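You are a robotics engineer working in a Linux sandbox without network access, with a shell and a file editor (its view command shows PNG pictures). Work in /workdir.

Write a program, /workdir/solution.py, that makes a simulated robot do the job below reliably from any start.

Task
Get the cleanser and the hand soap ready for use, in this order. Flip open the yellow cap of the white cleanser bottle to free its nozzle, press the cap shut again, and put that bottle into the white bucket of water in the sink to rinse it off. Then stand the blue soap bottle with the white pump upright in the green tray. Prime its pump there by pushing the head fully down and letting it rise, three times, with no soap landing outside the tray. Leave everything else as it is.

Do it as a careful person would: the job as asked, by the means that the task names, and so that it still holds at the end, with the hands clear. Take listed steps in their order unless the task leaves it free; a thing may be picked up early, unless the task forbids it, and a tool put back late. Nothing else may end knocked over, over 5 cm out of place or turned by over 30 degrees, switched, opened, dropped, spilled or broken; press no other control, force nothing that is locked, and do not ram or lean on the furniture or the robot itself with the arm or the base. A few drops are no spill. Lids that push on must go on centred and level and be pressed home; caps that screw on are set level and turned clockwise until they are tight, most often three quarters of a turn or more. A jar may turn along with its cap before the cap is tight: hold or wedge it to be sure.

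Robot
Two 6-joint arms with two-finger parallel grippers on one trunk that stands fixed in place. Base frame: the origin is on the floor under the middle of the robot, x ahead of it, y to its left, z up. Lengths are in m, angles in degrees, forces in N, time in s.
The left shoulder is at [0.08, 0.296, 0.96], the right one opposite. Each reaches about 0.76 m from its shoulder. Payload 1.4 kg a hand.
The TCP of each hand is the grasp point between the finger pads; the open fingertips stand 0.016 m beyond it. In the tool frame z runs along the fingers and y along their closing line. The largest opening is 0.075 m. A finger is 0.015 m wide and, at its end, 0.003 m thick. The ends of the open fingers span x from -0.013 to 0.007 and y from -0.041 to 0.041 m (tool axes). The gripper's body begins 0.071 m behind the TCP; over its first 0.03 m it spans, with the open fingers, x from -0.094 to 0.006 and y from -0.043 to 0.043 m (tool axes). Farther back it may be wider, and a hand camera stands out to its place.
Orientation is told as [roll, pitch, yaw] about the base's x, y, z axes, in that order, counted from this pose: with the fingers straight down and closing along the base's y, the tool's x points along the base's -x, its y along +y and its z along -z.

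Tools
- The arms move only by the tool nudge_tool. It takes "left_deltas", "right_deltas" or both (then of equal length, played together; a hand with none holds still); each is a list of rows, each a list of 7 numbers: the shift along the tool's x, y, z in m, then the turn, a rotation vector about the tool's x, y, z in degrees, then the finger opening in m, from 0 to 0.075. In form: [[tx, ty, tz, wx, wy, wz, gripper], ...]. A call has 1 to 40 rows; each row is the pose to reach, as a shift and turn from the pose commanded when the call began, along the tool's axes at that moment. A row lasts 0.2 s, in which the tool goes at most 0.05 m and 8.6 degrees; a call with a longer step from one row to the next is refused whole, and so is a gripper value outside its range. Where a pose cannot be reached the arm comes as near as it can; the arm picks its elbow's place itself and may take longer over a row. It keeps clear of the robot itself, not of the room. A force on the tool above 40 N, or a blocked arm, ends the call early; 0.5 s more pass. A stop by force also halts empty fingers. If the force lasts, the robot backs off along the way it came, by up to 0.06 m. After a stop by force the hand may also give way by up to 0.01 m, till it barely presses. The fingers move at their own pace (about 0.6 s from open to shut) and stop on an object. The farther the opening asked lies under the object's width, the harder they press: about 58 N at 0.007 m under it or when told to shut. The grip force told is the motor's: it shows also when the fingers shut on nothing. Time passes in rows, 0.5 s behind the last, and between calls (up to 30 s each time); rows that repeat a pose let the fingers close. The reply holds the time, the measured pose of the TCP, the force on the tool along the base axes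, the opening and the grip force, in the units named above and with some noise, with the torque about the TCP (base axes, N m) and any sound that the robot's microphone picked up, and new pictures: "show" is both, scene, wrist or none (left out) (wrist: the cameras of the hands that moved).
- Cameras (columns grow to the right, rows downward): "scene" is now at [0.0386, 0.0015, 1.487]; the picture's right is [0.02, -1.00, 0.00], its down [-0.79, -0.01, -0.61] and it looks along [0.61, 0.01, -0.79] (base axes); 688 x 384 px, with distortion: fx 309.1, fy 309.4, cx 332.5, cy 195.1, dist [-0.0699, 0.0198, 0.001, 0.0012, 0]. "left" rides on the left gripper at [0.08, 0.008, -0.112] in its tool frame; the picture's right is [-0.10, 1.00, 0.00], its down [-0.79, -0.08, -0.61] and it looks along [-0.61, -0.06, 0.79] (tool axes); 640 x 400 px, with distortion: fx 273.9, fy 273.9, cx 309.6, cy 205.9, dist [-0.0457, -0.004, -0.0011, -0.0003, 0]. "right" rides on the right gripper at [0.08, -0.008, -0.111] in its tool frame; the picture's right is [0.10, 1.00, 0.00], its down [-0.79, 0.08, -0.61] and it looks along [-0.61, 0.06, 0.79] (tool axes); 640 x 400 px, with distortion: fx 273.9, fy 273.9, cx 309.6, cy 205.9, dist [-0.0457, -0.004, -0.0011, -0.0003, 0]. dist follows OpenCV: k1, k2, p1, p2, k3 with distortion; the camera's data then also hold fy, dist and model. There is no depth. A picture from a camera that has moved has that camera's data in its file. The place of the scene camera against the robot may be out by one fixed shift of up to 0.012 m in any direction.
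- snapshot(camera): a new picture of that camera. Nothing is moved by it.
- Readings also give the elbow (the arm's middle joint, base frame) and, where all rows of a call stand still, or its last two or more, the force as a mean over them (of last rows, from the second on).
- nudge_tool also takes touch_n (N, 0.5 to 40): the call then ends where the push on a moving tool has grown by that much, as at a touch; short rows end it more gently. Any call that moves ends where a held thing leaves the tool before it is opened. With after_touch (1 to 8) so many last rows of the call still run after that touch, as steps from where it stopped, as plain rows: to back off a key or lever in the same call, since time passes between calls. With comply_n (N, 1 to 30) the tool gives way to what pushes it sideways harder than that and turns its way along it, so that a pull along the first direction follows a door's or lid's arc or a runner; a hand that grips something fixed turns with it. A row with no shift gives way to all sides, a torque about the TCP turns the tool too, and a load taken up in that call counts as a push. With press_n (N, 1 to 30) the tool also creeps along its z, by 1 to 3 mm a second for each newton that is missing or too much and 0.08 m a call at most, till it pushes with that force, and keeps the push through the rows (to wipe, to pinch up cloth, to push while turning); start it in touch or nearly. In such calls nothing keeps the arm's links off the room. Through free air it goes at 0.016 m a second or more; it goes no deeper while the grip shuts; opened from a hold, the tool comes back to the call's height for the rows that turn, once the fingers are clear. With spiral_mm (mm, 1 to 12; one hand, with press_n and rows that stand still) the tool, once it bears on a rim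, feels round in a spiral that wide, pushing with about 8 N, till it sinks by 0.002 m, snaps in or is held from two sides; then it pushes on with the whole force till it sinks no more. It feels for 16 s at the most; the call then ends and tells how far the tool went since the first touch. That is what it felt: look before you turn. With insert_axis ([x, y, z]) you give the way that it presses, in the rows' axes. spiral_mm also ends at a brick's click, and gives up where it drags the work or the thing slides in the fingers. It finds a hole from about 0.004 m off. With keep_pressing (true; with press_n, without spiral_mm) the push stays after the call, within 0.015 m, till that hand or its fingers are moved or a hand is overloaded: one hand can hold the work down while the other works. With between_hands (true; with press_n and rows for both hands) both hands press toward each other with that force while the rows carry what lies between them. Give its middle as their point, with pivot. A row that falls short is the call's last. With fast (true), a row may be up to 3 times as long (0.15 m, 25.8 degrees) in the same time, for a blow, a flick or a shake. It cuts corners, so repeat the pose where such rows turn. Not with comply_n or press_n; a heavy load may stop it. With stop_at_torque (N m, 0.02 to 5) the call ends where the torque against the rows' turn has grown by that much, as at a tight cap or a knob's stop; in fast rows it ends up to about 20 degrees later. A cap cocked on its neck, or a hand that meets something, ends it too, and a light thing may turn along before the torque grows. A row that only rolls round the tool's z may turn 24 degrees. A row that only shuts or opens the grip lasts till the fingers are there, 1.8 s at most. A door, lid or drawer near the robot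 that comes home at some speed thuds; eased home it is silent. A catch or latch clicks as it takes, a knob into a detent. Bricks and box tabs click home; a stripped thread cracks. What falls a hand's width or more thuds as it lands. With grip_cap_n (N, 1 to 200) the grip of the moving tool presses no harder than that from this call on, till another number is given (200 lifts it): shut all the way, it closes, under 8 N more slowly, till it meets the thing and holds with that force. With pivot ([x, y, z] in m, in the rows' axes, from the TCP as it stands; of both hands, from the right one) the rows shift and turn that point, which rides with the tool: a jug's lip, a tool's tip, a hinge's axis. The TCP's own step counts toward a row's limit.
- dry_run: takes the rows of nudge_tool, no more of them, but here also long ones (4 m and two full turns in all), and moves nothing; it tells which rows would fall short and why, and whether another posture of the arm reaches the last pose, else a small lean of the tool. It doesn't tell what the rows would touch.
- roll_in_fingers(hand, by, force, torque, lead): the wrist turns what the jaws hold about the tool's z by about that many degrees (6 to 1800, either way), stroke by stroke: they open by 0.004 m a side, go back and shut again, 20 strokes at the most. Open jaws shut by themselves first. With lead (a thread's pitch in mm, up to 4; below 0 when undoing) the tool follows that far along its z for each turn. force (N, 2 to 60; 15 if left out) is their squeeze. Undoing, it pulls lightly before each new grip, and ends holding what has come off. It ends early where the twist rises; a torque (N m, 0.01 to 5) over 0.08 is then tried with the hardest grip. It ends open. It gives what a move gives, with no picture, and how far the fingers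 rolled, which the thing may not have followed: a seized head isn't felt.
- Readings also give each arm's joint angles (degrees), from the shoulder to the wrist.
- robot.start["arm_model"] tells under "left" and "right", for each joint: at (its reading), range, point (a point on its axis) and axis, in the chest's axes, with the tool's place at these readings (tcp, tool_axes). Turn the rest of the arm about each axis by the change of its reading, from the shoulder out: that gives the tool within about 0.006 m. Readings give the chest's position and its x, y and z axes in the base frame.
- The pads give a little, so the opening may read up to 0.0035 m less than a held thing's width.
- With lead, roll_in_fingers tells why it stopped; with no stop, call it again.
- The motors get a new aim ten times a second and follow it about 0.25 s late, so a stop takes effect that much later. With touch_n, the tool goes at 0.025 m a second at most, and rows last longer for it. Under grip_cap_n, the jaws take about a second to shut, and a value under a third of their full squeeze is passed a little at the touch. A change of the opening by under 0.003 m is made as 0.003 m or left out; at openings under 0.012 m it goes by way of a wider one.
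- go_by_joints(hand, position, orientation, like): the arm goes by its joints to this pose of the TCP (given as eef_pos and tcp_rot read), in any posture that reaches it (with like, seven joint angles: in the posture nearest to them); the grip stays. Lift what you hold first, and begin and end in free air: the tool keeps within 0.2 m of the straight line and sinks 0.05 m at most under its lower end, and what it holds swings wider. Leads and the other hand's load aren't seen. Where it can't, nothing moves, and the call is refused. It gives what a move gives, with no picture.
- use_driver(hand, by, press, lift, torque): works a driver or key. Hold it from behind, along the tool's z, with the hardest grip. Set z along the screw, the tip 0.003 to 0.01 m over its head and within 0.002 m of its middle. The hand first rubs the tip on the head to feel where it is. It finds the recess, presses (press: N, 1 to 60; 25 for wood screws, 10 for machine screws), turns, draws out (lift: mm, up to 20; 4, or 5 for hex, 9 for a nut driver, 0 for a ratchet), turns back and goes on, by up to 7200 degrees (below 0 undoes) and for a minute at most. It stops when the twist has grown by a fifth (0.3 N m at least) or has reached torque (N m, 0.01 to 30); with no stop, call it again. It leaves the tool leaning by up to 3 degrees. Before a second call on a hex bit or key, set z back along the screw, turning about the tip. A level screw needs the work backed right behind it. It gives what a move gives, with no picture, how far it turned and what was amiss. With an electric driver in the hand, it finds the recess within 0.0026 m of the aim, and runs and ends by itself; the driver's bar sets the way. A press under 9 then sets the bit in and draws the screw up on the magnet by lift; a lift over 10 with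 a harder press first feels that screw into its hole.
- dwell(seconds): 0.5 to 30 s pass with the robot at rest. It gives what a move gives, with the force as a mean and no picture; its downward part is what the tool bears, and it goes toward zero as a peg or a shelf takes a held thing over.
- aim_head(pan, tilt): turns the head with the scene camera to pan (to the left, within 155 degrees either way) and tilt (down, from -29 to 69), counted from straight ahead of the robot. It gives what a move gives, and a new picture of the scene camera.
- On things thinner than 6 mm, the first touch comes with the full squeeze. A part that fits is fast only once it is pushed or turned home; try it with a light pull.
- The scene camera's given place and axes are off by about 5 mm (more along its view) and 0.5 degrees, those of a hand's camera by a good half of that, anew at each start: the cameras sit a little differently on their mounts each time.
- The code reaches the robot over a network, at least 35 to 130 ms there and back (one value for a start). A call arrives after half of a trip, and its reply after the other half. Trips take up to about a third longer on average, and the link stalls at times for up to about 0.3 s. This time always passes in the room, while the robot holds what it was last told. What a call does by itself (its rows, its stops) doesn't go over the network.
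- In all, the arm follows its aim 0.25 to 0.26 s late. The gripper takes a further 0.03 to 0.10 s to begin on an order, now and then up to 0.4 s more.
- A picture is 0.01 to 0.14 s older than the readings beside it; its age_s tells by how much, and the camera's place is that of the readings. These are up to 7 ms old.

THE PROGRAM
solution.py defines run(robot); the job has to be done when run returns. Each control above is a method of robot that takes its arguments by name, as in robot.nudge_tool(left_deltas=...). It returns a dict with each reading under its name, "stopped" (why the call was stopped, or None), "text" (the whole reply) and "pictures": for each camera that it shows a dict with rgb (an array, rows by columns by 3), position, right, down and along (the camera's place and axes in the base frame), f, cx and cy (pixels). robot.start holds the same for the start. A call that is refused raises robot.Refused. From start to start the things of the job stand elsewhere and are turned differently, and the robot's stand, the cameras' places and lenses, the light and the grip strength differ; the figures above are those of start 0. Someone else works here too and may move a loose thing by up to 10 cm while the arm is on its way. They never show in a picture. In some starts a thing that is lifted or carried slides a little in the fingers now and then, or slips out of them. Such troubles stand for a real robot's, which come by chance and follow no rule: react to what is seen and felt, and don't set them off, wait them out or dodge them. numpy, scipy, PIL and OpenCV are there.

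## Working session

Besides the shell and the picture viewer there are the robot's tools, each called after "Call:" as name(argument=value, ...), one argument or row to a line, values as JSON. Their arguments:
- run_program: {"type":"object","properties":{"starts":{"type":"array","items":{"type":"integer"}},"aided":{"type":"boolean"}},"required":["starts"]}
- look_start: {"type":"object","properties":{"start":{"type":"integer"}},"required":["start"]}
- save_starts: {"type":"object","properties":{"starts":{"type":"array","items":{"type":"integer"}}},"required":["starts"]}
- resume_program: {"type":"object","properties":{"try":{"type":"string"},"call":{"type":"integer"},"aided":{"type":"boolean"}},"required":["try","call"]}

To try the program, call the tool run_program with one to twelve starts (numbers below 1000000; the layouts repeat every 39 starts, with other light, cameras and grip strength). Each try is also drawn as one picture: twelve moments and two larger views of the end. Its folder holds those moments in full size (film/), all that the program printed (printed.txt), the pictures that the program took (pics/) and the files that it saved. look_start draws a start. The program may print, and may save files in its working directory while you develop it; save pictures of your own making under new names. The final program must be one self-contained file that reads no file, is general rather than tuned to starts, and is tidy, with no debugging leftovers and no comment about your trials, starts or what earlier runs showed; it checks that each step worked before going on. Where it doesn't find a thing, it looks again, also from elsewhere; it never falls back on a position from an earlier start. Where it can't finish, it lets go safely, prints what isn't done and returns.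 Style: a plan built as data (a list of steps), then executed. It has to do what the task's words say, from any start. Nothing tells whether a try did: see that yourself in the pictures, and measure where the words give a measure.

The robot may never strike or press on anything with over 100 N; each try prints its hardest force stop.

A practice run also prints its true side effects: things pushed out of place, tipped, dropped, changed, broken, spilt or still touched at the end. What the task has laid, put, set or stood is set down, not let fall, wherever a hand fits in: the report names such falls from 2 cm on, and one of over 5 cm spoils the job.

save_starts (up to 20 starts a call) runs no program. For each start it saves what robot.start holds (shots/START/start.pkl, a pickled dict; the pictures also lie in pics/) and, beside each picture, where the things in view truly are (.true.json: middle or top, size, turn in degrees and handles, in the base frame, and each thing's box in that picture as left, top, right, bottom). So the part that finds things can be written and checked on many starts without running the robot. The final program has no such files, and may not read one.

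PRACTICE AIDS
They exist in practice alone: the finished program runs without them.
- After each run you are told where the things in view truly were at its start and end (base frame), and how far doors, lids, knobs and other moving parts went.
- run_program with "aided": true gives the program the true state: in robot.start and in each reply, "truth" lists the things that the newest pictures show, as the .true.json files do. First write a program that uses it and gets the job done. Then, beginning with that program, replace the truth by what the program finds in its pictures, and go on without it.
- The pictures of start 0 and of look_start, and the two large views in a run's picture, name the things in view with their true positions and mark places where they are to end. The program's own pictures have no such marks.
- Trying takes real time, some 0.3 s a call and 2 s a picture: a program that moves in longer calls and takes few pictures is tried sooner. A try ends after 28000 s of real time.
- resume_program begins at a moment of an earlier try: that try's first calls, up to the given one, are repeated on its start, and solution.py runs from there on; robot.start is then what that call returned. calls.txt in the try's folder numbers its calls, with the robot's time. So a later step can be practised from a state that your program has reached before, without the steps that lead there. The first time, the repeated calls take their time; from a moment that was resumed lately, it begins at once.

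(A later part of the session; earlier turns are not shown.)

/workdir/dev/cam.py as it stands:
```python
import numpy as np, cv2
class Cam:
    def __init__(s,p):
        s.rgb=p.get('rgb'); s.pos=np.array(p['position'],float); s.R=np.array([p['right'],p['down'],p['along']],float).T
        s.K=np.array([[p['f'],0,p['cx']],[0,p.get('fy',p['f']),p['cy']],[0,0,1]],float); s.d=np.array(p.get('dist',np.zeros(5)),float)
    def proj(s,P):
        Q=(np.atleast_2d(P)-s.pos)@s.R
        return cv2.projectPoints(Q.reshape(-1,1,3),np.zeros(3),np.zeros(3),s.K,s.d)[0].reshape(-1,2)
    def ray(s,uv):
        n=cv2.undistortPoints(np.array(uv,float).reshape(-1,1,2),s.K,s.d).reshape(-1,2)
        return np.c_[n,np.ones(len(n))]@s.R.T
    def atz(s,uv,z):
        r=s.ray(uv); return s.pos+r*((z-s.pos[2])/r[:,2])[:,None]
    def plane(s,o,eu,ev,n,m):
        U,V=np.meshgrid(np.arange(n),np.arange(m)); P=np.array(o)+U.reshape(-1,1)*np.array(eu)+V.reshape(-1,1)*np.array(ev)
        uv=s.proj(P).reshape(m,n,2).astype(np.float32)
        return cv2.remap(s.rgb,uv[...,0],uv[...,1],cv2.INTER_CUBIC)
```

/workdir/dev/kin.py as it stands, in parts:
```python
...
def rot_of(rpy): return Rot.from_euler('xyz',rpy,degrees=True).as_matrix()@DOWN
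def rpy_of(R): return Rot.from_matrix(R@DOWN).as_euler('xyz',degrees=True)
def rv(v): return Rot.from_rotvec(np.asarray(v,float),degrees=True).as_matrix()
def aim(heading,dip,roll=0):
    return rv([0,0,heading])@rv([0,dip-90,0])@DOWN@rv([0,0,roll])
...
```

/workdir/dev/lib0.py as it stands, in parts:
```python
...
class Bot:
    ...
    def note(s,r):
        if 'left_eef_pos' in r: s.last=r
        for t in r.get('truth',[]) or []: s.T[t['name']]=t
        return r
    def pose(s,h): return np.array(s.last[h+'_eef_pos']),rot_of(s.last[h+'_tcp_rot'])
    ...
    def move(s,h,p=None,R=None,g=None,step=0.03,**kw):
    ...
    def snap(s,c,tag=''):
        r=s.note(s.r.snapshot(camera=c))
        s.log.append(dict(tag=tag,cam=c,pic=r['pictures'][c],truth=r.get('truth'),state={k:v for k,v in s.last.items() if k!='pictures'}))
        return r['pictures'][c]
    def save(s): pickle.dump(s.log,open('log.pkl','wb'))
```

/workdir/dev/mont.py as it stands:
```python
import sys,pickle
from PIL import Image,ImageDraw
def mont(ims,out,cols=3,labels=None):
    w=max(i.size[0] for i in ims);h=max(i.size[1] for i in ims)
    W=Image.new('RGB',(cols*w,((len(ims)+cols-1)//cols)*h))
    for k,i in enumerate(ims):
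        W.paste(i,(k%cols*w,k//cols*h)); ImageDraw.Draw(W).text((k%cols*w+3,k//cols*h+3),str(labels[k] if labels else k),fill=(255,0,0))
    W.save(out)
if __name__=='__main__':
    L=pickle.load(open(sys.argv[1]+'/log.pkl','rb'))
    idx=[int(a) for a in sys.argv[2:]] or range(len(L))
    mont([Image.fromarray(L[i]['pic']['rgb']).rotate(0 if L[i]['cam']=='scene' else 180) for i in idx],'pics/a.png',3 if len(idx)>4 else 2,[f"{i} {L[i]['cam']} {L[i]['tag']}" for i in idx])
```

```bash
cd /workdir; cat > dev/vis0.py <<'E'
import numpy as np, cv2
from scipy import ndimage as ndi
from scipy.optimize import least_squares
from cam import Cam
from kin import rv
def balance(rgb):
    f=rgb.astype(np.float32); v=f.mean(2); m=(v>np.percentile(v,50))&(f.max(2)<250)
    g=np.median(f[m]/v[m][:,None],0); return f/g
def yellow(f):
    c=np.minimum(f[...,0],f[...,1])-f[...,2]
    s=cv2.GaussianBlur(f,(0,0),0.8); cs=np.minimum(s[...,0],s[...,1])-s[...,2]
    return c,(cs>0.3*s.max(2)+4)&(s[...,0]>0.9*s[...,1])
def frame(a):
    a=a/np.linalg.norm(a); u=np.cross([0,1,0] if abs(a[1])<.9 else [1,0,0],a);u/=np.linalg.norm(u); return np.array([u,np.cross(a,u),a]).T
def edge(c,m,n=72):
    cy,cx=ndi.center_of_mass(m); r=np.arange(0,2.2*np.sqrt(m.sum()/np.pi)+6,0.25); out=[]
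    for t in np.arange(n)*2*np.pi/n:
        xy=[cy+r*np.sin(t),cx+r*np.cos(t)]
        mm=ndi.map_coordinates(m.astype(np.float32),xy,order=1)>.5
        if not mm.any(): continue
        k=np.flatnonzero(mm)[-1]; v=ndi.map_coordinates(c,xy,order=1)
        a=max(k-12,0); hi=v[a:max(k-4,1)].mean(); lo=v[k+10:k+18].mean() if k+12<len(r) else 0
        if hi-lo<8: continue
        w=np.clip((v[a:k+12]-lo)/(hi-lo),0,1); e=r[a]+np.clip((w-.25)*2,0,1).sum()*.25-.125
        out.append([cx+e*np.cos(t),cy+e*np.sin(t)])
    return np.array(out)
TH=np.arange(48)*2*np.pi/48; D=np.arange(360)*2*np.pi/360; DN=np.c_[np.cos(D),np.sin(D)]
def capm(r,h): return np.vstack([np.c_[r*np.cos(TH),r*np.sin(TH),0*TH+z] for z in(0,-h)])
def fit_cap(pic,guess,axis=(0,0,1),r=0.02,h=0.024,freeh=False,sig=5):
    cam=Cam(pic); f=balance(cam.rgb); c,m=yellow(f)
    lab,n=ndi.label(ndi.binary_closing(m,iterations=2)); uv=cam.proj(np.array(guess)-0.012*np.array(axis))[0]
    dist=np.linalg.norm(np.array(guess)-cam.pos); A=(cam.K[0,0]/dist)**2*0.04*0.03
    best=None
    for i in range(1,n+1):
        b=lab==i; a=b.sum()
        if a<A*.25: continue
        cy,cx=ndi.center_of_mass(b); s=np.hypot(cx-uv[0],cy-uv[1])/np.sqrt(A)+abs(np.log(a/A))
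        if best is None or s<best[0]: best=(s,b,(cx,cy))
    b=ndi.binary_fill_holes(best[1]); E=edge(c,b); En=cam.ray(E)@cam.R; En=En[:,:2]*cam.K[0,0]
    F=frame(np.array(axis,float)); ray=cam.ray(best[2])[0]; p0=cam.pos+ray/np.linalg.norm(ray)*dist+0.012*F[:,2]
    def res(x):
        Q=(x[:3]/1000+p0+capm(r,h+x[5]/1000)@(F@rv([x[3],x[4],0])).T-cam.pos)@cam.R; q=Q[:,:2]/Q[:,2:]*cam.K[0,0]
        sd=(En@DN.T-(q@DN.T).max(0)).max(1)
        return np.r_[sd,x[3]/sig,x[4]/sig,x[5]*(0.01 if freeh else 30)]
    s=least_squares(res,np.zeros(6),loss='soft_l1',f_scale=0.5)
    return dict(p=p0+s.x[:3]/1000,a=(F@rv([s.x[3],s.x[4],0]))[:,2],h=h+s.x[5]/1000,res=np.median(np.abs(s.fun[:-3])),E=E,cam=cam)
E
cat > /tmp/z.py <<'E'
import sys; sys.path.insert(0,'dev')
from mont import *; from vis0 import *; from kin import *
np.set_printoptions(precision=4,suppress=True,linewidth=200)
L=pickle.load(open('runs/004_start0/log.pkl','rb'))
for i,l in enumerate(L):
    if i==4: continue
    t=np.array([.622,-.207,1.043])
    r=fit_cap(l['pic'],t,freeh=True); c=r['cam']
    print(i,l['cam'],(r['p']-t)*1000,r['a'],'h %.4f res %.2f'%(r['h'],r['res']),'range ratio %.3f'%(np.linalg.norm(r['p']-c.pos)/np.linalg.norm(t-c.pos)))
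E
python3 /tmp/z.py
```

```text
0 scene [ 42.714  -12.3586 -18.6302] [0.0032 0.013  0.9999] h 0.0244 res 0.10 range ratio 1.062
1 right [15.5539 -1.8144  0.3352] [-0.0246 -0.0223  0.9994] h 0.0251 res 0.12 range ratio 1.046
2 right [ 7.1762 -2.8164  1.1474] [-0.0098 -0.0303  0.9995] h 0.0241 res 0.15 range ratio 1.030
3 right [ 9.1068 -1.0538  5.1709] [ 0.0276 -0.0401  0.9988] h 0.0253 res 0.29 range ratio 1.067
5 left [ -81.4976   28.6041 -131.0032] [ 0.6976 -0.1426  0.7022] h -0.0479 res 2.91 range ratio 0.992
6 left [ -0.0263 -12.4767  -0.2115] [-0.0338  0.0744  0.9967] h 0.0224 res 0.09 range ratio 1.028
7 scene [ 41.0372 -11.8175 -17.6535] [-0.0012  0.0238  0.9997] h 0.0241 res 0.11 range ratio 1.059
8 left [ -0.3458 -11.7451  -0.0451] [-0.0329  0.0764  0.9965] h 0.0223 res 0.11 range ratio 1.026
9 right [0.8016 0.0909 8.3783] [-0.0604 -0.0455  0.9971] h 0.0228 res 0.12 range ratio 0.998
10 right [6.1858 4.0036 8.3213] [ 0.0052 -0.0554  0.9985] h 0.0234 res 0.13 range ratio 1.028
11 left [  0.0946 -12.5409   0.0248] [-0.0218  0.0684  0.9974] h 0.0226 res 0.09 range ratio 1.028
```

```bash
cd /workdir; cat > /tmp/z.py <<'E'
import sys; sys.path.insert(0,'dev')
from mont import *; from vis0 import *; from kin import *
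np.set_printoptions(precision=4,suppress=True,linewidth=200)
for s in (0,1,2,3):
  d=pickle.load(open(f'shots/{s}/start.pkl','rb'))
  for h in('left','right'):
    c=Cam(d['pictures'][h]);p=np.array(d[h+'_eef_pos']);R=rot_of(d[h+'_tcp_rot'])
    print(s,h,R.T@(c.pos-p),(R.T@c.R).T.ravel())
L=pickle.load(open('runs/004_start0/log.pkl','rb'))
ims=[]
for i in (1,9,10,6):
    l=L[i];h=l['cam'];c=Cam(l['pic']);p=np.array(l['state'][h+'_eef_pos']);R=rot_of(l['state'][h+'_tcp_rot']);w=l['state'][h+'_grip_width']
    im=cv2.resize((255*(c.rgb/255.)**0.6).astype(np.uint8),None,fx=4,fy=4,interpolation=cv2.INTER_CUBIC)
    for s in(-1,1):
        for x,z in((0,0),(0.005,0.016),(0,.016),(-.005,.016),(.005,-.02),(.005,-.04)):
            u=(c.proj(p+R@[x,s*w/2,z])[0]+.5)*4-.5; cv2.circle(im,tuple(u.round().astype(int)),3,(255,0,0) if z else (0,255,0),-1)
    ims.append(Image.fromarray(im[130*4:260*4,210*4:410*4]))
mont(ims,'pics/a.png',2)
E
python3 /tmp/z.py
```

```text
0 left [ 0.0794  0.0087 -0.1125] [-0.0959  0.9954 -0.     -0.7866 -0.0758 -0.6128 -0.6099 -0.0588  0.7903]
0 right [ 0.0799 -0.0076 -0.1113] [ 0.0971  0.9952  0.0017 -0.7864  0.0778 -0.6128 -0.6102  0.0581  0.7902]
1 left [ 0.0812  0.0079 -0.1125] [-0.0974  0.9953 -0.0002 -0.7879 -0.0773 -0.611  -0.6081 -0.0593  0.7917]
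1 right [ 0.0799 -0.0075 -0.1115] [ 0.0965  0.9953  0.0002 -0.7879  0.0766 -0.6109 -0.6082  0.0589  0.7917]
2 left [ 0.0793  0.0066 -0.1125] [-0.0971  0.9953 -0.0006 -0.7868 -0.0771 -0.6124 -0.6095 -0.059   0.7906]
2 right [ 0.0811 -0.0081 -0.1102] [ 0.0984  0.9951  0.0004 -0.7864  0.078  -0.6128 -0.6098  0.06    0.7902]
3 left [ 0.0799  0.0073 -0.1123] [-0.0981  0.9951  0.0005 -0.7873 -0.0773 -0.6118 -0.6088 -0.0604  0.791 ]
3 right [ 0.08   -0.008  -0.1114] [ 0.0969  0.9953  0.0001 -0.7873  0.0767 -0.6116 -0.6088  0.0592  0.7911]
```

View /workdir/pics/a.png

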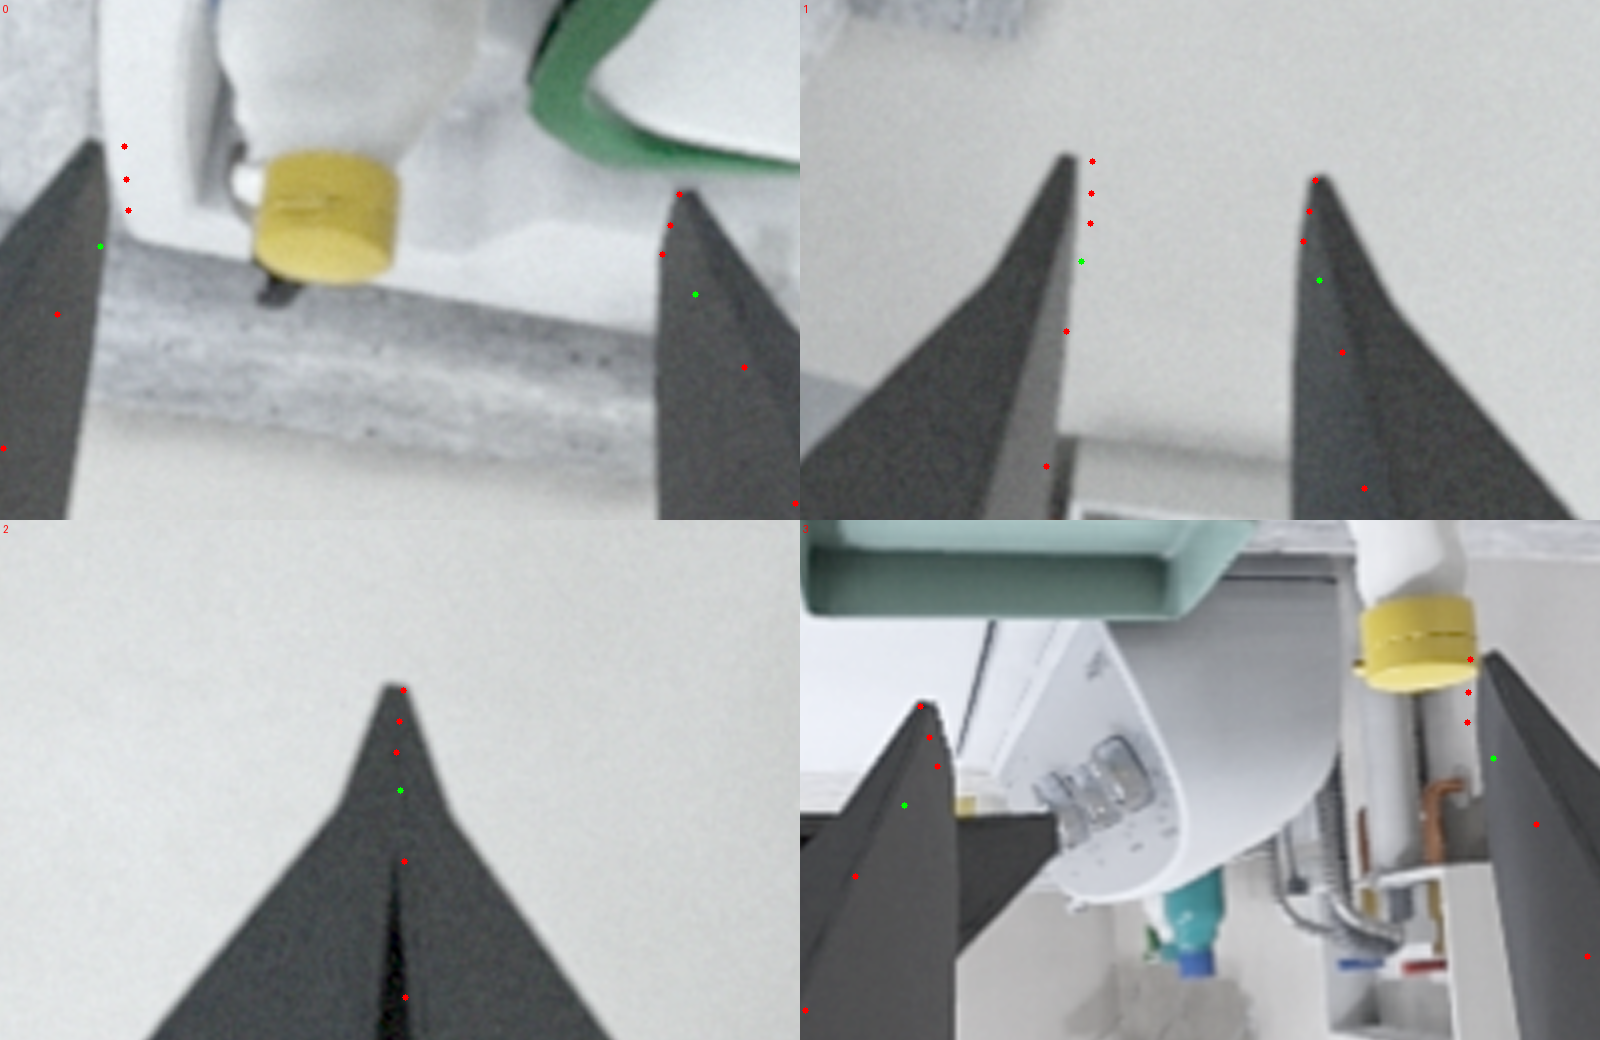

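```bash
cd /workdir; sed -i 's/r=0.02,h=0.024/r=0.019,h=0.023/' dev/vis0.py; cat >> dev/lib0.py <<'E'
    def settle(s,h,p,R,tol=0.001,n=5):
        for k in range(n):
            s.move(h,p,R)
            if np.linalg.norm(s.pose(h)[0]-p)<tol: break
    def shift(s,h,d,n=1,g=None,**kw):
        if g is not None: s.grip[h]=g
        p0,R0=s.pose(h); v=R0.T@np.array(d,float)
        r=s.note(s.r.nudge_tool(**{h+'_deltas':[[*map(float,v*k/n),0,0,0,s.grip[h]] for k in range(1,n+1)]},**kw))
        print('shift',h,np.array(d)*1000,'went',(s.pose(h)[0]-p0)*1000,'F',r[h+'_wrist_force'],'w',r[h+'_grip_width'],r[h+'_grasp_force'],r['stopped'],[(k,v) for k,v in r.items() if 'sound' in k or 'heard' in k])
        return r
    def tell(s):
        for n in('cream cleanser flip lid','cream cleanser'):
            t=s.T[n]; print('   ',n,t['centre'],t.get('now'),t.get('yaw'),t.get('tilt'),end='')
        print()
E
cat > solution.py <<'E'
import sys,os; sys.path.insert(0,'/workdir/dev')
from lib0 import *; from vis0 import *
TIP=np.array([.0055,0,.016])
def run(robot):
    b=Bot(robot)
    b.move('right',[0.28,-0.4,1.1],aim(0,60))
    b.note(robot.aim_head(pan=-10,tilt=45))
    c=np.array(b.T['cream cleanser flip lid']['centre'])+[0,0,.005]
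    R=aim(0,35)
    b.move('right',c+[-0.05,0,0.04],R)
    for k in range(2):
        f=fit_cap(b.snap('right'),c); print(f['p'],f['a'],f['res'])
        b.settle('right',f['p']+[0.004,0,-0.008]-R@TIP,R)
    f=fit_cap(b.snap('right'),c); print(f['p'],f['a'],f['res'])
    r=b.shift('right',[0,0,0],g=0.0,grip_cap_n=6)
    r=b.shift('right',[0,0,0],g=0.0,grip_cap_n=30,n=3)
    b.snap('right');b.tell()
    for k in range(4):
        r=b.shift('right',[0,0,0.006],n=2); b.snap('right'); b.tell()
    print(r['text'])
    b.shift('right',[0,0,-0.024],n=6); b.snap('right'); b.tell()
    b.shift('right',[0,0,0],g=0.075)
    b.save()
E
```

```text
(no output)
```

Call:
run_program(
  starts=[24],
  aided=true,
)

```text
start 24: the program ran to its end; ended at 23 s after 25 calls; force stops 0; side effects: none; picture: runs/006_start24/film.png
truly, at the start (base frame, m): cream cleanser flip lid middle [0.591, -0.205, 1.038], turned to -0.0 degrees (shut 0.0, open 150.0); cream cleanser middle [0.591, -0.205, 0.931], turned -93.0 degrees; bucket middle [0.603, 0.079, 0.751], turned -84.0 degrees; hand soap bottle middle [0.697, -0.204, 0.894], turned 143.0 degrees; peg tray top [0.557, -0.378, 0.918], turned 179.0 degrees; hand soap pump middle [0.7, -0.205, 0.976], slid to -0.0 (shut 0.0, open 0.009); soil level dial middle [0.531, -0.554, 1.024], turned to 76.0 degrees (shut 0.0, open 114.0); peg tray middle [0.557, -0.378, 0.934], turned 179.0 degrees; wash temperature dial middle [0.531, -0.662, 1.024], turned to 76.0 degrees (shut 0.0, open 114.0); washer lid middle [0.217, -0.811, 0.911], turned to -0.0 degrees (shut 0.0, open 103.0); outlet test button middle [0.613, 0.493, 1.168], slid to -0.0 (shut 0.0, open 0.002); outlet reset button middle [0.613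, 0.493, 1.177], slid to -0.0 (shut 0.0, open 0.002); measuring cup middle [0.677, 0.412, 0.957], turned -63.0 degrees; night light middle [0.614, 0.48, 1.216], turned 0.0 degrees
truly, at the end (base frame, m): cream cleanser flip lid middle [0.591, -0.205, 1.038], turned to -0.0 degrees (shut 0.0, open 150.0); cream cleanser middle [0.591, -0.205, 0.931], turned -96.0 degrees; bucket middle [0.603, 0.079, 0.751], turned -84.0 degrees; hand soap bottle middle [0.697, -0.204, 0.894], turned 143.0 degrees; peg tray top [0.557, -0.378, 0.918], turned 179.0 degrees; hand soap pump middle [0.7, -0.205, 0.976], slid to -0.0 (shut 0.0, open 0.009); peg tray middle [0.557, -0.378, 0.934], turned 179.0 degrees; bucket handle middle [0.617, -0.056, 0.886], turned to -0.0 degrees (shut 0.0, open 164.0); castile soap pump middle [0.796, -0.183, 0.98], slid to -0.0 (shut 0.0, open 0.009); castile soap bottle middle [0.801, -0.184, 0.897], turned -90.0 degrees; swivel spout middle [0.764, 0.088, 1.019], turned to 35.5 degrees (shut -35.0, open 60.0); soil level dial middle [0.531, -0.554, 1.024], turned to 76.0 degrees (shut 0.0, open 114.0); tall plastic cup middle [0.615, -0.132, 0.695], turned -90.0 degrees; cold tap handle middle [0.827, 0.075, 0.969], turned to 0.0 degrees (shut 0.0, open 80.0); outlet test button middle [0.613, 0.493, 1.168], slid to -0.0 (shut 0.0, open 0.002); outlet reset button middle [0.613, 0.493, 1.177], slid to -0.0 (shut 0.0, open 0.002)
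truly, parts that move: cream cleanser flip lid turns from 0 (shut) to 150 (open) degrees: -0 at the start, -0 to 0.3 on the way, -0 at the end; hand soap pump slides from 0 (shut) to 9 (open) mm: -0 at the start, -0 to -0 on the way, -0 at the end; soil level dial turns from 0 (shut) to 114 (open) degrees: 76 at the start, 76 to 76 on the way, 76 at the end; wash temperature dial turns from 0 (shut) to 114 (open) degrees: 76 at the start, 76 to 76 on the way, 76 at the end; washer lid turns from 0 (shut) to 103 (open) degrees: -0 at the start, -0 to -0 on the way, -0 at the end; outlet test button slides from 0 (shut) to 2 (open) mm: -0 at the start, -0 to -0 on the way, -0 at the end; outlet reset button slides from 0 (shut) to 2 (open) mm: -0 at the start, -0 to -0 on the way, -0 at the end; bucket handle turns from 0 (shut) to 164 (open) degrees: -0 at the start, -0 to -0 on the way, -0 at the end
5] [ 0.1 -0.1  0.2] F [4.5, 1.9, 2.9] w 0.075 None
[ 0.5827 -0.2063  1.0455] [0.0085 0.0067 0.9999] 0.19300410071306295
move right [ 0.5768 -0.2063  1.0512] err [-0.0634  0.4026  0.6847] [0.1 0.1 0.2] F [1.4, 1.3, 1.9] w 0.075 None
[ 0.5826 -0.2062  1.0454] [0.0059 0.0107 0.9999] 0.17881447288383256
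shift right [0 0 0] went [-0.5  0.5 -1.6] F [-5.0, -0.3, -0.7] w 0.0394 6.4 None []
shift right [0 0 0] went [ 0.2 -0.2  0.2] F [1.3, -0.4, 1.8] w 0.0391 29.3 None []
    cream cleanser flip lid [0.591, -0.205, 1.038] -0.0 None None    cream cleanser [0.591, -0.205, 0.931] None -95.0 0
shift right [0. 0. 6.] went [-0.4  0.1  0.2] F [-2.7, -1.4, -3.3] w 0.0391 28.7 None []
    cream cleanser flip lid [0.591, -0.205, 1.038] 0.1 None None    cream cleanser [0.591, -0.205, 0.931] None -95.0 0
shift right [0. 0. 6.] went [-3.2 -0.4  0.7] F [-9.6, -1.6, -6.8] w 0.0391 28.6 None []
    cream cleanser flip lid [0.587, -0.205, 1.039] 0.2 None None    cream cleanser [0.589, -0.205, 0.931] None -95.0 1
shift right [0. 0. 6.] went [-2.6  0.8  0.6] F [-8.9, -2.2, -7.8] w 0.0391 29.1 None []
    cream cleanser flip lid [0.584, -0.205, 1.039] 0.3 None None    cream cleanser [0.588, -0.205, 0.931] None -95.0 2
shift right [0. 0. 6.] went [-2.3 -0.3  0.7] F [-6.4, -1.3, -5.9] w 0.0391 28.6 None []
    cream cleanser flip lid [0.582, -0.205, 1.039] 0.3 None None    cream cleanser [0.587, -0.205, 0.931] None -95.0 2
time_s: 19.3
left_eef_pos: [0.3059, 0.2976, 1.0327]
left_tcp_rot: [-0.4, -0.1, -0.5]
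left_wrist_force: [0.2, 0.5, 1.1]
left_torque: [0.02, 0.02, -0.04]
left_grip_width: 0.075
left_grasp_force: 0.0
left_joint angles: [0.3, 4.9, 0.0, 87.5, 87.6, 89.6, -0.2]
left_elbow: [0.102, 0.2999, 1.2231]
right_eef_pos: [0.5679, -0.2054, 1.0527]
right_tcp_rot: [0.0, -51.2, 0.6]
right_wrist_force: [-6.4, -1.3, -5.9]
right_torque: [0.07, -0.1, -0.01]
right_grip_width: 0.0391
right_grasp_force: 28.6
right_joint angles: [13.0, 19.7, 0.0, 77.2, 32.6, 99.7, 7.9]
right_elbow: [0.166, -0.2751, 1.2079]
right joints allow a turn about the tool's z of: [110.0, -120.0]
chest position: [0.0001, 0.0001, 0.9599]
chest axes: [[1.0, 0.0, -0.0001], [0.0, 1.0, 0.0], [0.0001, 0.0, 1.0]]
head pan, tilt: [-9.9, 45.0]
shift right [  0.   0. -24.] went [11.3 -0.2 -1.8] F [4.8, 1.6, 3.3] w 0.0391 29.0 None []
    cream cleanser flip lid [0.594, -0.206, 1.039] -0.0 None None    cream cleanser [0.593, -0.205, 0.931] None -96.0 1
shift right [0 0 0] went [-0.2  0.9  0. ] F [0.0, 0.1, -0.3] w 0.075 0.1 None []
```

```bash
cd /workdir; cat > solution.py <<'E'
import sys,os; sys.path.insert(0,'/workdir/dev')
from lib0 import *; from vis0 import *
def run(robot):
    b=Bot(robot); h='right'
    b.move('right',[0.28,-0.4,1.1],aim(0,60))
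    P=np.array([0.45,-0.25,1.15]);R=aim(0,35)
    b.note(robot.go_by_joints(hand=h,position=list(map(float,P)),orientation=list(map(float,rpy_of(R)))))
    D=[]
    def go(p,r,g=0.075,n=None,**kw):
        nonlocal P,R
        d=R.T@(p-P);w=Rot.from_matrix(R.T@r).as_rotvec(degrees=True)
        n=n or int(max(1,np.ceil(np.linalg.norm(d)/.02),np.ceil(np.linalg.norm(w)/5)))
        rows=[[*map(float,d*min(k,n)/n),*map(float,w*min(k,n)/n),g] for k in range(1,n+4)]
        x=b.note(robot.nudge_tool(right_deltas=rows,**kw));P,R=p,r
        D.append((P,R,{k:v for k,v in x.items() if k!='pictures'}))
        if x['stopped']: print(x['stopped'])
        return x
    rng=np.random.default_rng(0)
    for k in range(25):
        x=go(np.array([0.45,-0.25,1.17])+rng.normal(size=3)*.02,aim(0,30)@rv(rng.normal(size=3)*6))
    print(x['text'],x.keys())
    c=np.array(b.T['cream cleanser flip lid']['centre'])+[0,0,.005]
    go(c+[-.05,0,.03],aim(0,35)); f=fit_cap(b.snap('right'),c); c=f['p']+[-0.003,0,-0.014]
    go(c,R); b.snap('right');go(c,R,g=0)
    for k in range(1,8):
        go(c+[0,0,.01*k],R,g=0); b.snap('right');b.tell()
    go(c+[0,0,.15],R,g=0); b.snap('right');b.tell()
    for k in range(25):
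        go(np.array([0.5,-0.1,1.2])+rng.normal(size=3)*.015,aim(10,30)@rv(rng.normal(size=3)*[8,3,15]),g=0); b.snap('right')
    pickle.dump(D,open('D.pkl','wb'))
    b.save()
E
```

```text
(no output)
```

Call:
run_program(
  starts=[24],
  aided=true,
)

```text
start 24: the program ran to its end; ended at 123 s after 98 calls; force stops 0; side effects: rinse cup was pushed out of place; cream cleaner was dropped, not set down; cream cleanser was let fall 32 cm into its place; picture: runs/007_start24/film.png
truly, at the start (base frame, m): cream cleanser flip lid middle [0.591, -0.205, 1.038], turned to -0.0 degrees (shut 0.0, open 150.0); cream cleanser middle [0.591, -0.205, 0.931], turned -93.0 degrees; bucket middle [0.603, 0.079, 0.751], turned -84.0 degrees; hand soap bottle middle [0.697, -0.204, 0.894], turned 143.0 degrees; peg tray top [0.557, -0.378, 0.918], turned 179.0 degrees; hand soap pump middle [0.7, -0.205, 0.976], slid to -0.0 (shut 0.0, open 0.009); soil level dial middle [0.531, -0.554, 1.024], turned to 76.0 degrees (shut 0.0, open 114.0); peg tray middle [0.557, -0.378, 0.934], turned 179.0 degrees; wash temperature dial middle [0.531, -0.662, 1.024], turned to 76.0 degrees (shut 0.0, open 114.0); washer lid middle [0.217, -0.811, 0.911], turned to -0.0 degrees (shut 0.0, open 103.0); outlet test button middle [0.613, 0.493, 1.168], slid to -0.0 (shut 0.0, open 0.002); outlet reset button middle [0.613, 0.493, 1.177], slid to -0.0 (shut 0.0, open 0.002); measuring cup middle [0.677, 0.412, 0.957], turned -63.0 degrees; night light middle [0.614, 0.48, 1.216], turned 0.0 degrees
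truly, at the end (base frame, m): cream cleanser flip lid middle [0.689, -0.134, 0.786], turned to 0.2 degrees (shut 0.0, open 150.0); cream cleanser middle [0.614, -0.122, 0.709], turned 81.0 degrees; bucket middle [0.603, 0.084, 0.751], turned -84.0 degrees; hand soap bottle middle [0.7, -0.21, 0.894], turned 133.0 degrees; peg tray top [0.557, -0.378, 0.918], turned 179.0 degrees; hand soap pump middle [0.703, -0.212, 0.976], slid to -0.0 (shut 0.0, open 0.009); bucket handle middle [0.616, -0.052, 0.886], turned to -0.0 degrees (shut 0.0, open 164.0); peg tray middle [0.557, -0.378, 0.934], turned 179.0 degrees; swivel spout middle [0.764, 0.088, 1.019], turned to 35.5 degrees (shut -35.0, open 60.0); castile soap pump middle [0.796, -0.183, 0.98], slid to -0.0 (shut 0.0, open 0.009); outlet test button middle [0.613, 0.493, 1.168], slid to -0.0 (shut 0.0, open 0.002); outlet reset button middle [0.613, 0.493, 1.177], slid to -0.0 (shut 0.0, open 0.002); measuring cup middle [0.677, 0.412, 0.957], turned -63.0 degrees; night light middle [0.614, 0.48, 1.216], turned 0.0 degrees; castile soap bottle middle [0.801, -0.184, 0.897], turned -90.0 degrees; cold tap handle middle [0.827, 0.075, 0.969], turned to 0.0 degrees (shut 0.0, open 80.0)
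truly, parts that move: cream cleanser flip lid turns from 0 (shut) to 150 (open) degrees: -0 at the start, -0 to 0.4 on the way, 0.2 at the end; hand soap pump slides from 0 (shut) to 9 (open) mm: -0 at the start, -0 to -0 on the way, -0 at the end; soil level dial turns from 0 (shut) to 114 (open) degrees: 76 at the start, 76 to 76 on the way, 76 at the end; wash temperature dial turns from 0 (shut) to 114 (open) degrees: 76 at the start, 76 to 76 on the way, 76 at the end; washer lid turns from 0 (shut) to 103 (open) degrees: -0 at the start, -0 to -0 on the way, -0 at the end; outlet test button slides from 0 (shut) to 2 (open) mm: -0 at the start, -0 to -0 on the way, -0 at the end; outlet reset button slides from 0 (shut) to 2 (open) mm: -0 at the start, -0 to -0 on the way, -0 at the end; bucket handle turns from 0 (shut) to 164 (open) degrees: -0 at the start, -0 to -0 on the way, -0 at the end
ight [ 0.28 -0.4   1.1 ] err [ 0.2 -0.1 -0.8] [-0.2  0.6 -0.2] F [2.0, -3.7, 4.2] w 0.075 None
time_s: 49.6
left_eef_pos: [0.3059, 0.2977, 1.0327]
left_tcp_rot: [-0.4, -0.1, -0.5]
left_wrist_force: [1.1, -0.5, 0.0]
left_mean force: [0.19, -0.07, -0.1]
left_torque: [0.0, 0.01, -0.01]
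left_grip_width: 0.075
left_grasp_force: 0.0
left_joint angles: [0.3, 4.9, 0.0, 87.5, 87.6, 89.6, -0.2]
left_elbow: [0.102, 0.2999, 1.2231]
right_eef_pos: [0.4548, -0.2563, 1.1358]
right_tcp_rot: [14.6, -64.3, -15.9]
right_wrist_force: [0.4, 0.7, 2.3]
right_mean force: [-0.24, 0.65, 2.36]
right_torque: [-0.03, 0.03, -0.03]
right_grip_width: 0.075
right_grasp_force: 0.0
right_joint angles: [8.3, -14.7, 0.0, 104.4, 25.2, 97.4, 10.3]
right_elbow: [0.0138, -0.307, 1.215]
right joints allow a turn about the tool's z of: [110.0, -130.0]
chest position: [0.0, 0.0001, 0.9599]
chest axes: [[1.0, 0.0, 0.0], [0.0, 1.0, 0.0], [0.0, 0.0, 1.0]]
head pan, tilt: [-1.5, 53.7] dict_keys(['stopped', 'text', 'time_s', 'left_eef_pos', 'left_tcp_rot', 'left_wrist_force', 'left_mean force', 'left_torque', 'left_grip_width', 'left_grasp_force', 'left_joint angles', 'left_elbow', 'right_eef_pos', 'right_tcp_rot', 'right_wrist_force', 'right_mean force', 'right_torque', 'right_grip_width', 'right_grasp_force', 'right_joint angles', 'right_elbow', "right joints allow a turn about the tool's z of", 'chest position', 'chest axes', 'head pan, tilt', 'truth', 'pictures'])
    cream cleanser flip lid [0.591, -0.204, 1.039] 0.1 None None    cream cleanser [0.591, -0.204, 0.931] None -93.0 0
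    cream cleanser flip lid [0.587, -0.204, 1.039] 0.1 None None    cream cleanser [0.585, -0.205, 0.931] None -94.0 1
    cream cleanser flip lid [0.585, -0.204, 1.039] 0.1 None None    cream cleanser [0.581, -0.206, 0.931] None -93.0 3
    cream cleanser flip lid [0.582, -0.204, 1.039] 0.1 None None    cream cleanser [0.575, -0.205, 0.932] None -93.0 4
    cream cleanser flip lid [0.577, -0.203, 1.039] 0.1 None None    cream cleanser [0.566, -0.204, 0.932] None -93.0 6
    cream cleanser flip lid [0.576, -0.202, 1.046] 0.1 None None    cream cleanser [0.563, -0.204, 0.939] None -93.0 7
    cream cleanser flip lid [0.576, -0.202, 1.055] 0.1 None None    cream cleanser [0.562, -0.204, 0.948] None -93.0 7
    cream cleanser flip lid [0.582, -0.202, 1.129] 0.3 None None    cream cleanser [0.568, -0.204, 1.022] None -93.0 8
stopped in row 8 (right hand): the held thing left the tool; the commanded pose is now the measured one
```

```bash
cd /workdir; cat > /tmp/z.py <<'E'
import sys; sys.path.insert(0,'dev')
from mont import *; from vis0 import *; from kin import *
np.set_printoptions(precision=2,suppress=True,linewidth=220)
d=pickle.load(open('shots/24/start.pkl','rb')); K=Kin(d['arm_model']['right'],np.array(d['chest position']))
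D=pickle.load(open('runs/007_start24/D.pkl','rb')); L=pickle.load(open('runs/007_start24/log.pkl','rb'))
A=[];B=[]
for i,(P,R,x) in enumerate(D):
    if x['stopped']: break
    q=np.array(x['right_joint angles'])[J]; pp,RR,Pj,Ax=K.fk(q,True); Jm=np.vstack([np.cross(Ax,pp-Pj).T,Ax.T])
    p=np.array(x['right_eef_pos']);Rm=rot_of(x['right_tcp_rot'])
    e=np.r_[P-p,Rot.from_matrix(R@Rm.T).as_rotvec()]; dq=np.linalg.solve(Jm,e)
    tau=Jm.T@np.r_[x['right_mean force'],x['right_torque']]
    A.append(dq);B.append(tau)
    if i>20: print(i,x['time_s'],(pp-p)*1000,'e',e[:3]*1000,'dq',np.degrees(dq),'tau',tau,x['right_mean force'],x['right_grip_width'],x['right_grasp_force'])
A=np.array(A);B=np.array(B)
for j in range(6):
    c=np.polyfit(A[:,j],B[:,j],1); print(j,c,np.std(B[:,j]-np.polyval(c,A[:,j])),np.degrees(np.abs(A[:25,j]).max()))
for l in L[1:]:
    x=l['state'];T={t['name']:t for t in l['truth']}
    p=np.array(x['right_eef_pos']);Rm=rot_of(x['right_tcp_rot'])
    if x['stopped']: break
    f=fit_cap(l['pic'],p+Rm@[-.01,0,-.005],axis=Rm@[-.8,0,-.6])
    print(x['time_s'],'truth-read',(np.array(T['cream cleanser flip lid']['centre'])-f['p']+.005*f['a'])*1000,'cap in tool',Rm.T@(f['p']-p)*1000,Rm.T@f['a'],T['cream cleanser']['tilt'])
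E
python3 /tmp/z.py
```

```text
21 43.9 [-0.25  0.12  0.36] e [-1.55 -0.43  0.83] dq [ 0.   -0.53  0.42 -0.24  0.17  0.38] tau [-0.29 -0.74 -1.77 -1.09  0.11 -0.04] [2.86, -0.5, 3.92] 0.075 0.0
22 45.9 [-0.   -0.45 -0.34] e [ 0.37  0.65 -0.78] dq [ 0.21  0.55 -0.69  0.67  0.46  0.48] tau [-0.49  0.91  1.84  1.36  0.13 -0.15] [-3.35, -2.0, -4.56] 0.075 0.0
23 47.6 [ 0.18 -0.17 -0.1 ] e [-0.61 -0.93  0.79] dq [-0.14 -0.32  0.24 -0.22 -0.18 -0.5 ] tau [-0.06 -0.65 -1.36 -0.89  0.03  0.02] [2.08, 0.14, 3.34] 0.075 0.1
24 49.6 [0.08 0.18 0.42] e [ 1.59 -0.88 -3.83] dq [-0.32  0.33  0.38 -0.4  -0.49 -0.41] tau [ 0.24 -0.88 -1.   -0.42 -0.06  0.02] [-0.24, 0.65, 2.36] 0.075 0.0
25 52.0 [ 0.15 -0.27 -0.04] e [ 0.6 -0.3 -1.1] dq [ 0.05  0.46 -0.58  0.58  0.22 -0.33] tau [-0.66  0.9   2.23  1.52  0.19 -0.08] [-5.34, -2.52, -3.46] 0.075 0.0
26 53.9 [ 0.14 -0.03  0.  ] e [ 4.22 -0.44 -1.56] dq [-0.22  0.68 -0.33 -0.71 -0.34 -0.49] tau [-0.07  0.43  1.58  1.19  0.1  -0.02] [-5.02, -0.97, -1.55] 0.075 0.1
27 55.8 [-0.24 -0.41  0.02] e [ 2.42 -0.74 -2.66] dq [-0.18  0.49 -0.05 -0.48 -0.23 -0.45] tau [-0.07 -0.32  0.4   0.46  0.    0.01] [-2.72, -0.71, 0.25] 0.0387 53.5
28 57.2 [-0.26  0.13 -0.26] e [ 2.92 -0.44  6.04] dq [-0.11 -0.08 -0.59 -0.37 -0.09 -0.44] tau [-0.05  1.43  2.3   1.33  0.    0.05] [-4.78, -0.94, -3.92] 0.0387 53.3
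29 58.6 [-0.26  0.32 -0.41] e [ 6.32  0.26 15.34] dq [-0.06 -0.42 -1.23 -1.01  0.11 -0.47] tau [-0.16  2.22  3.35  1.93  0.03  0.02] [-6.46, -1.47, -5.91] 0.0387 53.3
30 60.1 [ 0.01 -0.4  -0.4 ] e [ 8.52  0.56 24.44] dq [-0.06 -0.99 -1.62 -1.58  0.17 -0.55] tau [-0.2   2.38  2.89  1.48  0.03  0.07] [-4.14, -1.0, -5.91] 0.0387 53.3
31 61.5 [0.23 0.3  0.01] e [11.32 -0.24 33.94] dq [-0.1  -1.5  -2.19 -2.07  0.56 -0.5 ] tau [-0.14  3.75  4.77  2.63 -0.07  0.06] [-7.51, -1.65, -9.25] 0.0387 52.7
32 63.0 [ 0.01 -0.01 -0.49] e [16.42 -0.84 42.94] dq [-0.12 -1.92 -2.62 -3.29  1.09 -0.6 ] tau [-0.06  4.36  5.03  2.67 -0.13  0.03] [-6.67, -1.39, -10.25] 0.0387 52.6
33 64.5 [-0.18  0.05  0.11] e [17.62 -0.74 45.44] dq [-0.08 -2.12 -2.55 -3.96  1.28 -0.54] tau [-0.04  4.83  5.84  3.26 -0.17  0.01] [-8.82, -1.84, -11.88] 0.0387 52.6
34 65.9 [ 0.14 -0.47  0.05] e [18.02 -1.24 46.54] dq [-0.14 -1.99 -2.9  -3.94  1.26 -0.61] tau [-0.22  4.88  5.87  3.4  -0.13  0.  ] [-8.83, -2.19, -11.91] 0.0387 53.1Traceback (most recent call last):
  File "/tmp/z.py", line 12, in <module>
    tau=Jm.T@np.r_[x['right_mean force'],x['right_torque']]
                   ~^^^^^^^^^^^^^^^^^^^^
KeyError: 'right_mean force'
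```

```bash
cd /workdir; sed -i "s/x\['right_mean force'\]/x.get('right_mean force',x['right_wrist_force'])/g; s/if i>20: print/if i>34: print/; s/,(pp-p)\*1000,'e'/,'e'/" /tmp/z.py; python3 /tmp/z.py
```

```text
35 67.4 e [10.12 -1.64 48.64] dq [ -0.06   6.86 -21.62   6.11   1.06  -0.47] tau [ 0.02  3.5   3.05  2.3  -0.16  0.01] [-5.6, -1.1, -9.3] 0.0387 52.4
36 70.0 e [10.67 -4.05 56.46] dq [-0.15 -3.07 -3.18 -3.96  2.32 -1.53] tau [ 0.14  2.81  1.43 -0.09 -0.47  0.24] [3.55, 1.91, -4.76] 0.0387 52.7
37 72.3 e [11.51  6.21 53.31] dq [-0.18 -2.12 -3.8  -4.19 -1.01  0.49] tau [ 0.14  2.55  1.86  0.57  0.13 -0.1 ] [1.09, 0.78, -5.01] 0.0387 52.9
38 74.8 e [10.35 -2.34 45.75] dq [ 0.09 -0.39 -5.76 -2.74  2.59 -1.42] tau [-0.78  4.55  4.79  3.31 -0.24  0.29] [-5.6, -4.56, -13.97] 0.0387 52.9
39 76.2 e [24.91  5.76 40.9 ] dq [ -2.    28.58 -62.1   25.57  -0.69  10.25] tau [ 0.3   2.9   2.09  1.15 -0.34  0.11] [-1.3, 0.0, -6.9] 0.0387 53.3
40 78.1 e [20.   12.52 58.79] dq [  0.29   1.93 -10.36  -0.36   3.9   11.36] tau [ 0.56  2.24  0.02 -0.94 -0.74  0.27] [7.04, 4.23, -1.75] 0.0387 52.9
41 80.2 e [23.83 13.16 45.7 ] dq [-0.77  2.12 -7.96 -3.4   0.41 11.32] tau [-0.06  4.02  4.62  2.63 -0.15  0.04] [-4.11, -1.86, -11.72] 0.0387 52.9
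42 82.6 e [25.35 11.53 61.87] dq [-0.47  1.54 -9.27 -4.15  2.65  9.55] tau [ 0.18  1.84  0.07 -0.84 -0.46  0.19] [5.73, 3.29, -1.13] 0.0387 53.1
43 84.9 e [22.5   7.94 51.95] dq [ -0.52   5.21 -15.17   3.53   3.95  11.63] tau [-0.84  3.62  4.19  2.3  -0.29  0.21] [-3.12, -3.52, -9.73] 0.0387 52.2
44 87.3 e [25.01 16.3  60.35] dq [-0.54 -0.04 -6.17 -5.89  0.71 11.77] tau [ 0.58  1.97  0.27 -0.69 -0.31  0.1 ] [5.09, 3.86, -1.74] 0.0387 52.4
45 89.2 e [23.59 17.85 49.75] dq [-0.56 -0.32 -3.44 -7.72 -1.18 12.58] tau [ 0.4   4.76  5.93  3.67  0.02 -0.26] [-7.29, -2.07, -13.98] 0.0387 53.1
46 91.3 e [29.64 17.26 51.29] dq [ -0.91   5.33 -14.7    1.23   1.24  11.19] tau [-0.41  3.67  4.18  2.36 -0.27  0.07] [-3.68, -2.99, -10.11] 0.0387 52.6
47 94.3 e [ 8.69  0.48 48.49] dq [ -0.01   5.29 -16.94  10.19   6.03  12.36] tau [ 1.04  2.34  0.23 -0.73 -1.39  0.51] [5.93, 4.92, -2.19] 0.0387 52.5
48 97.0 e [22.27  9.37 40.9 ] dq [ -1.3    6.55 -16.88   5.22   1.15  11.08] tau [ 0.12  2.81  2.61  1.18 -0.54  0.26] [-1.51, -0.4, -7.29] 0.0387 53.0
49 99.6 e [18.92 21.53 48.4 ] dq [-0.37 -1.94 -1.42 -8.44 -2.7  12.72] tau [ 0.    1.9   0.27 -0.83  0.22 -0.12] [5.5, 2.2, -1.87] 0.0387 52.8
50 102.7 e [22.66 21.87 59.17] dq [ 1.73 -0.61 -4.26 -8.45  3.58 11.05] tau [-0.2   2.22  1.09 -0.   -0.13  0.16] [4.29, 1.21, -3.35] 0.0387 52.8
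51 105.2 e [23.15  9.71 38.02] dq [ -1.52  24.72 -53.82  20.85  -1.06  10.71] tau [-0.32  2.77  2.23  1.51 -0.07 -0.  ] [-2.15, -1.82, -7.65] 0.0387 53.0
52 107.0 e [27.77 18.79 59.63] dq [ -0.99   2.01 -10.22  -3.8   -0.68  10.22] tau [ 0.39  1.63 -0.41 -1.4  -0.28  0.14] [6.55, 4.53, -0.32] 0.0387 53.3
53 109.1 e [23.79  5.78 45.27] dq [ -1.44   4.09 -12.27   0.37   1.17  11.05] tau [-0.41  4.47  5.22  3.28 -0.27  0.13] [-5.93, -3.44, -13.1] 0.0387 52.4
54 111.1 e [26.04 18.39 61.64] dq [ -0.37   2.31 -10.81  -2.45   1.43  10.16] tau [-0.03  2.26  0.84 -0.33 -0.34  0.21] [4.39, 2.31, -3.12] 0.0387 52.2
55 112.8 e [25.71 14.22 59.64] dq [-0.52  1.67 -9.41 -3.53  1.65  9.96] tau [ 0.27  2.99  2.1   0.55 -0.48  0.27] [1.93, 1.62, -5.62] 0.0387 52.9
56 114.9 e [27.34 14.02 53.78] dq [-0.94  1.08 -6.91 -5.87 -0.33 11.1 ] tau [ 0.35  3.76  3.56  1.83 -0.15  0.03] [-2.31, -0.32, -8.64] 0.0387 52.4
0 [-6.06 -0.04] 0.3335370301207931 0.5478789261767109
1 [4.18 1.42] 1.777029858600727 0.8566949641406323
2 [-2.78  1.06] 2.197275106110699 1.399798363085685
3 [0.4  0.63] 1.4627433405458794 1.0045168151762813
4 [-7.73 -0.05] 0.1720376151275588 0.7958433561117313
5 [0.49 0.02] 0.11637933007347287 0.673868143869617
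53.9 truth-read [ 8.62  0.88 -2.01] cap in tool [-13.77  -2.4    0.55] [-0.82  0.   -0.58] 0
57.2 truth-read [ 7.62  1.56 -2.23] cap in tool [-12.57  -2.07   0.74] [-0.8   0.01 -0.6 ] 0
58.6 truth-read [ 6.6   2.29 -1.92] cap in tool [-12.26  -2.16   1.65] [-0.83  0.   -0.56] 1
60.1 truth-read [ 7.4  -1.04 -3.43] cap in tool [-12.29   1.39   0.31] [-0.79 -0.01 -0.62] 3
61.5 truth-read [ 7.09  1.85 -4.02] cap in tool [-12.53  -2.28   0.17] [-0.8   0.01 -0.6 ] 4
63.0 truth-read [ 6.59  0.62 -4.35] cap in tool [-12.56  -0.78   0.73] [-0.79 -0.01 -0.61] 6
64.5 truth-read [ 8.29  2.79 -4.96] cap in tool [-11.63  -1.77  -0.56] [-0.79  0.01 -0.61] 7
65.9 truth-read [ 8.19  3.25 -4.45] cap in tool [-11.72  -2.63   0.13] [-0.8   0.03 -0.6 ] 7
67.4 truth-read [ 6.66  2.13 -5.42] cap in tool [-9.32 -2.03  1.88] [-0.8  -0.01 -0.6 ] 8
70.0 truth-read [ 9.42  1.86 -4.13] cap in tool [-10.96   3.53  -0.37] [-0.82  0.01 -0.57] 16
72.3 truth-read [ 3.88  2.85 -4.15] cap in tool [-13.01  -0.38   2.39] [-0.81 -0.   -0.59] 8
74.8 truth-read [ 8.14  0.98 -3.63] cap in tool [-11.84   2.22  -0.18] [-0.79 -0.01 -0.61] 18
76.2 truth-read [ 7.02  2.07 -4.36] cap in tool [-12.47   1.33   0.09] [-0.79 -0.03 -0.62] 8
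78.1 truth-read [ 8.64  0.57 -4.81] cap in tool [-11.77   1.01  -0.97] [-0.79 -0.03 -0.61] 18
80.2 truth-read [ 7.09 -0.01 -4.22] cap in tool [-12.04   2.78  -0.59] [-0.79 -0.01 -0.61] 4
82.6 truth-read [ 7.46  2.34 -5.26] cap in tool [-11.92   2.13   0.15] [-0.79 -0.03 -0.61] 22
84.9 truth-read [ 6.92  1.72 -3.75] cap in tool [-12.6    0.89   1.14] [-0.79 -0.03 -0.61] 24
87.3 truth-read [ 7.24  0.36 -5.37] cap in tool [-12.3    1.81   0.36] [-0.79 -0.04 -0.62] 1
89.2 truth-read [ 7.64 -1.23 -5.09] cap in tool [-12.37   1.98   0.98] [-0.79 -0.03 -0.61] 12
91.3 truth-read [ 8.29 -1.31 -4.  ] cap in tool [-12.25   1.85   0.58] [-0.79 -0.03 -0.61] 7
94.3 truth-read [ 9.64  2.85 -3.51] cap in tool [-11.7    2.56   0.15] [-0.79 -0.03 -0.61] 46
97.0 truth-read [ 6.48  4.26 -4.47] cap in tool [-12.31  -1.14   1.39] [-0.79 -0.01 -0.62] 18
99.6 truth-read [ 7.9  -1.12 -5.66] cap in tool [-12.13   1.81   0.85] [-0.79 -0.03 -0.61] 16
102.7 truth-read [ 4.38  3.58 -5.28] cap in tool [-12.37  -0.03   1.2 ] [-0.79 -0.01 -0.62] 16
105.2 truth-read [-0.48 -0.12 -3.45] cap in tool [-12.91  -0.65  11.37] [-0.75 -0.04 -0.66] 8
107.0 truth-read [ 4.    2.38 -5.42] cap in tool [-10.37  -1.32   7.28] [-0.77 -0.03 -0.64] 7
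109.1 truth-read [ 4.91  3.37 -4.19] cap in tool [-9.62 -1.16  6.17] [-0.78 -0.03 -0.63] 11
111.1 truth-read [-0.64 -0.43 -4.85] cap in tool [-13.    -0.54  11.61] [-0.75 -0.04 -0.66] 11
112.8 truth-read [-4.12  0.01 -4.66] cap in tool [-14.24  -0.18  13.72] [-0.74 -0.04 -0.67] 17
114.9 truth-read [ 1.55  3.52 -5.25] cap in tool [-11.02  -1.34   8.08] [-0.77 -0.02 -0.64] 3
```

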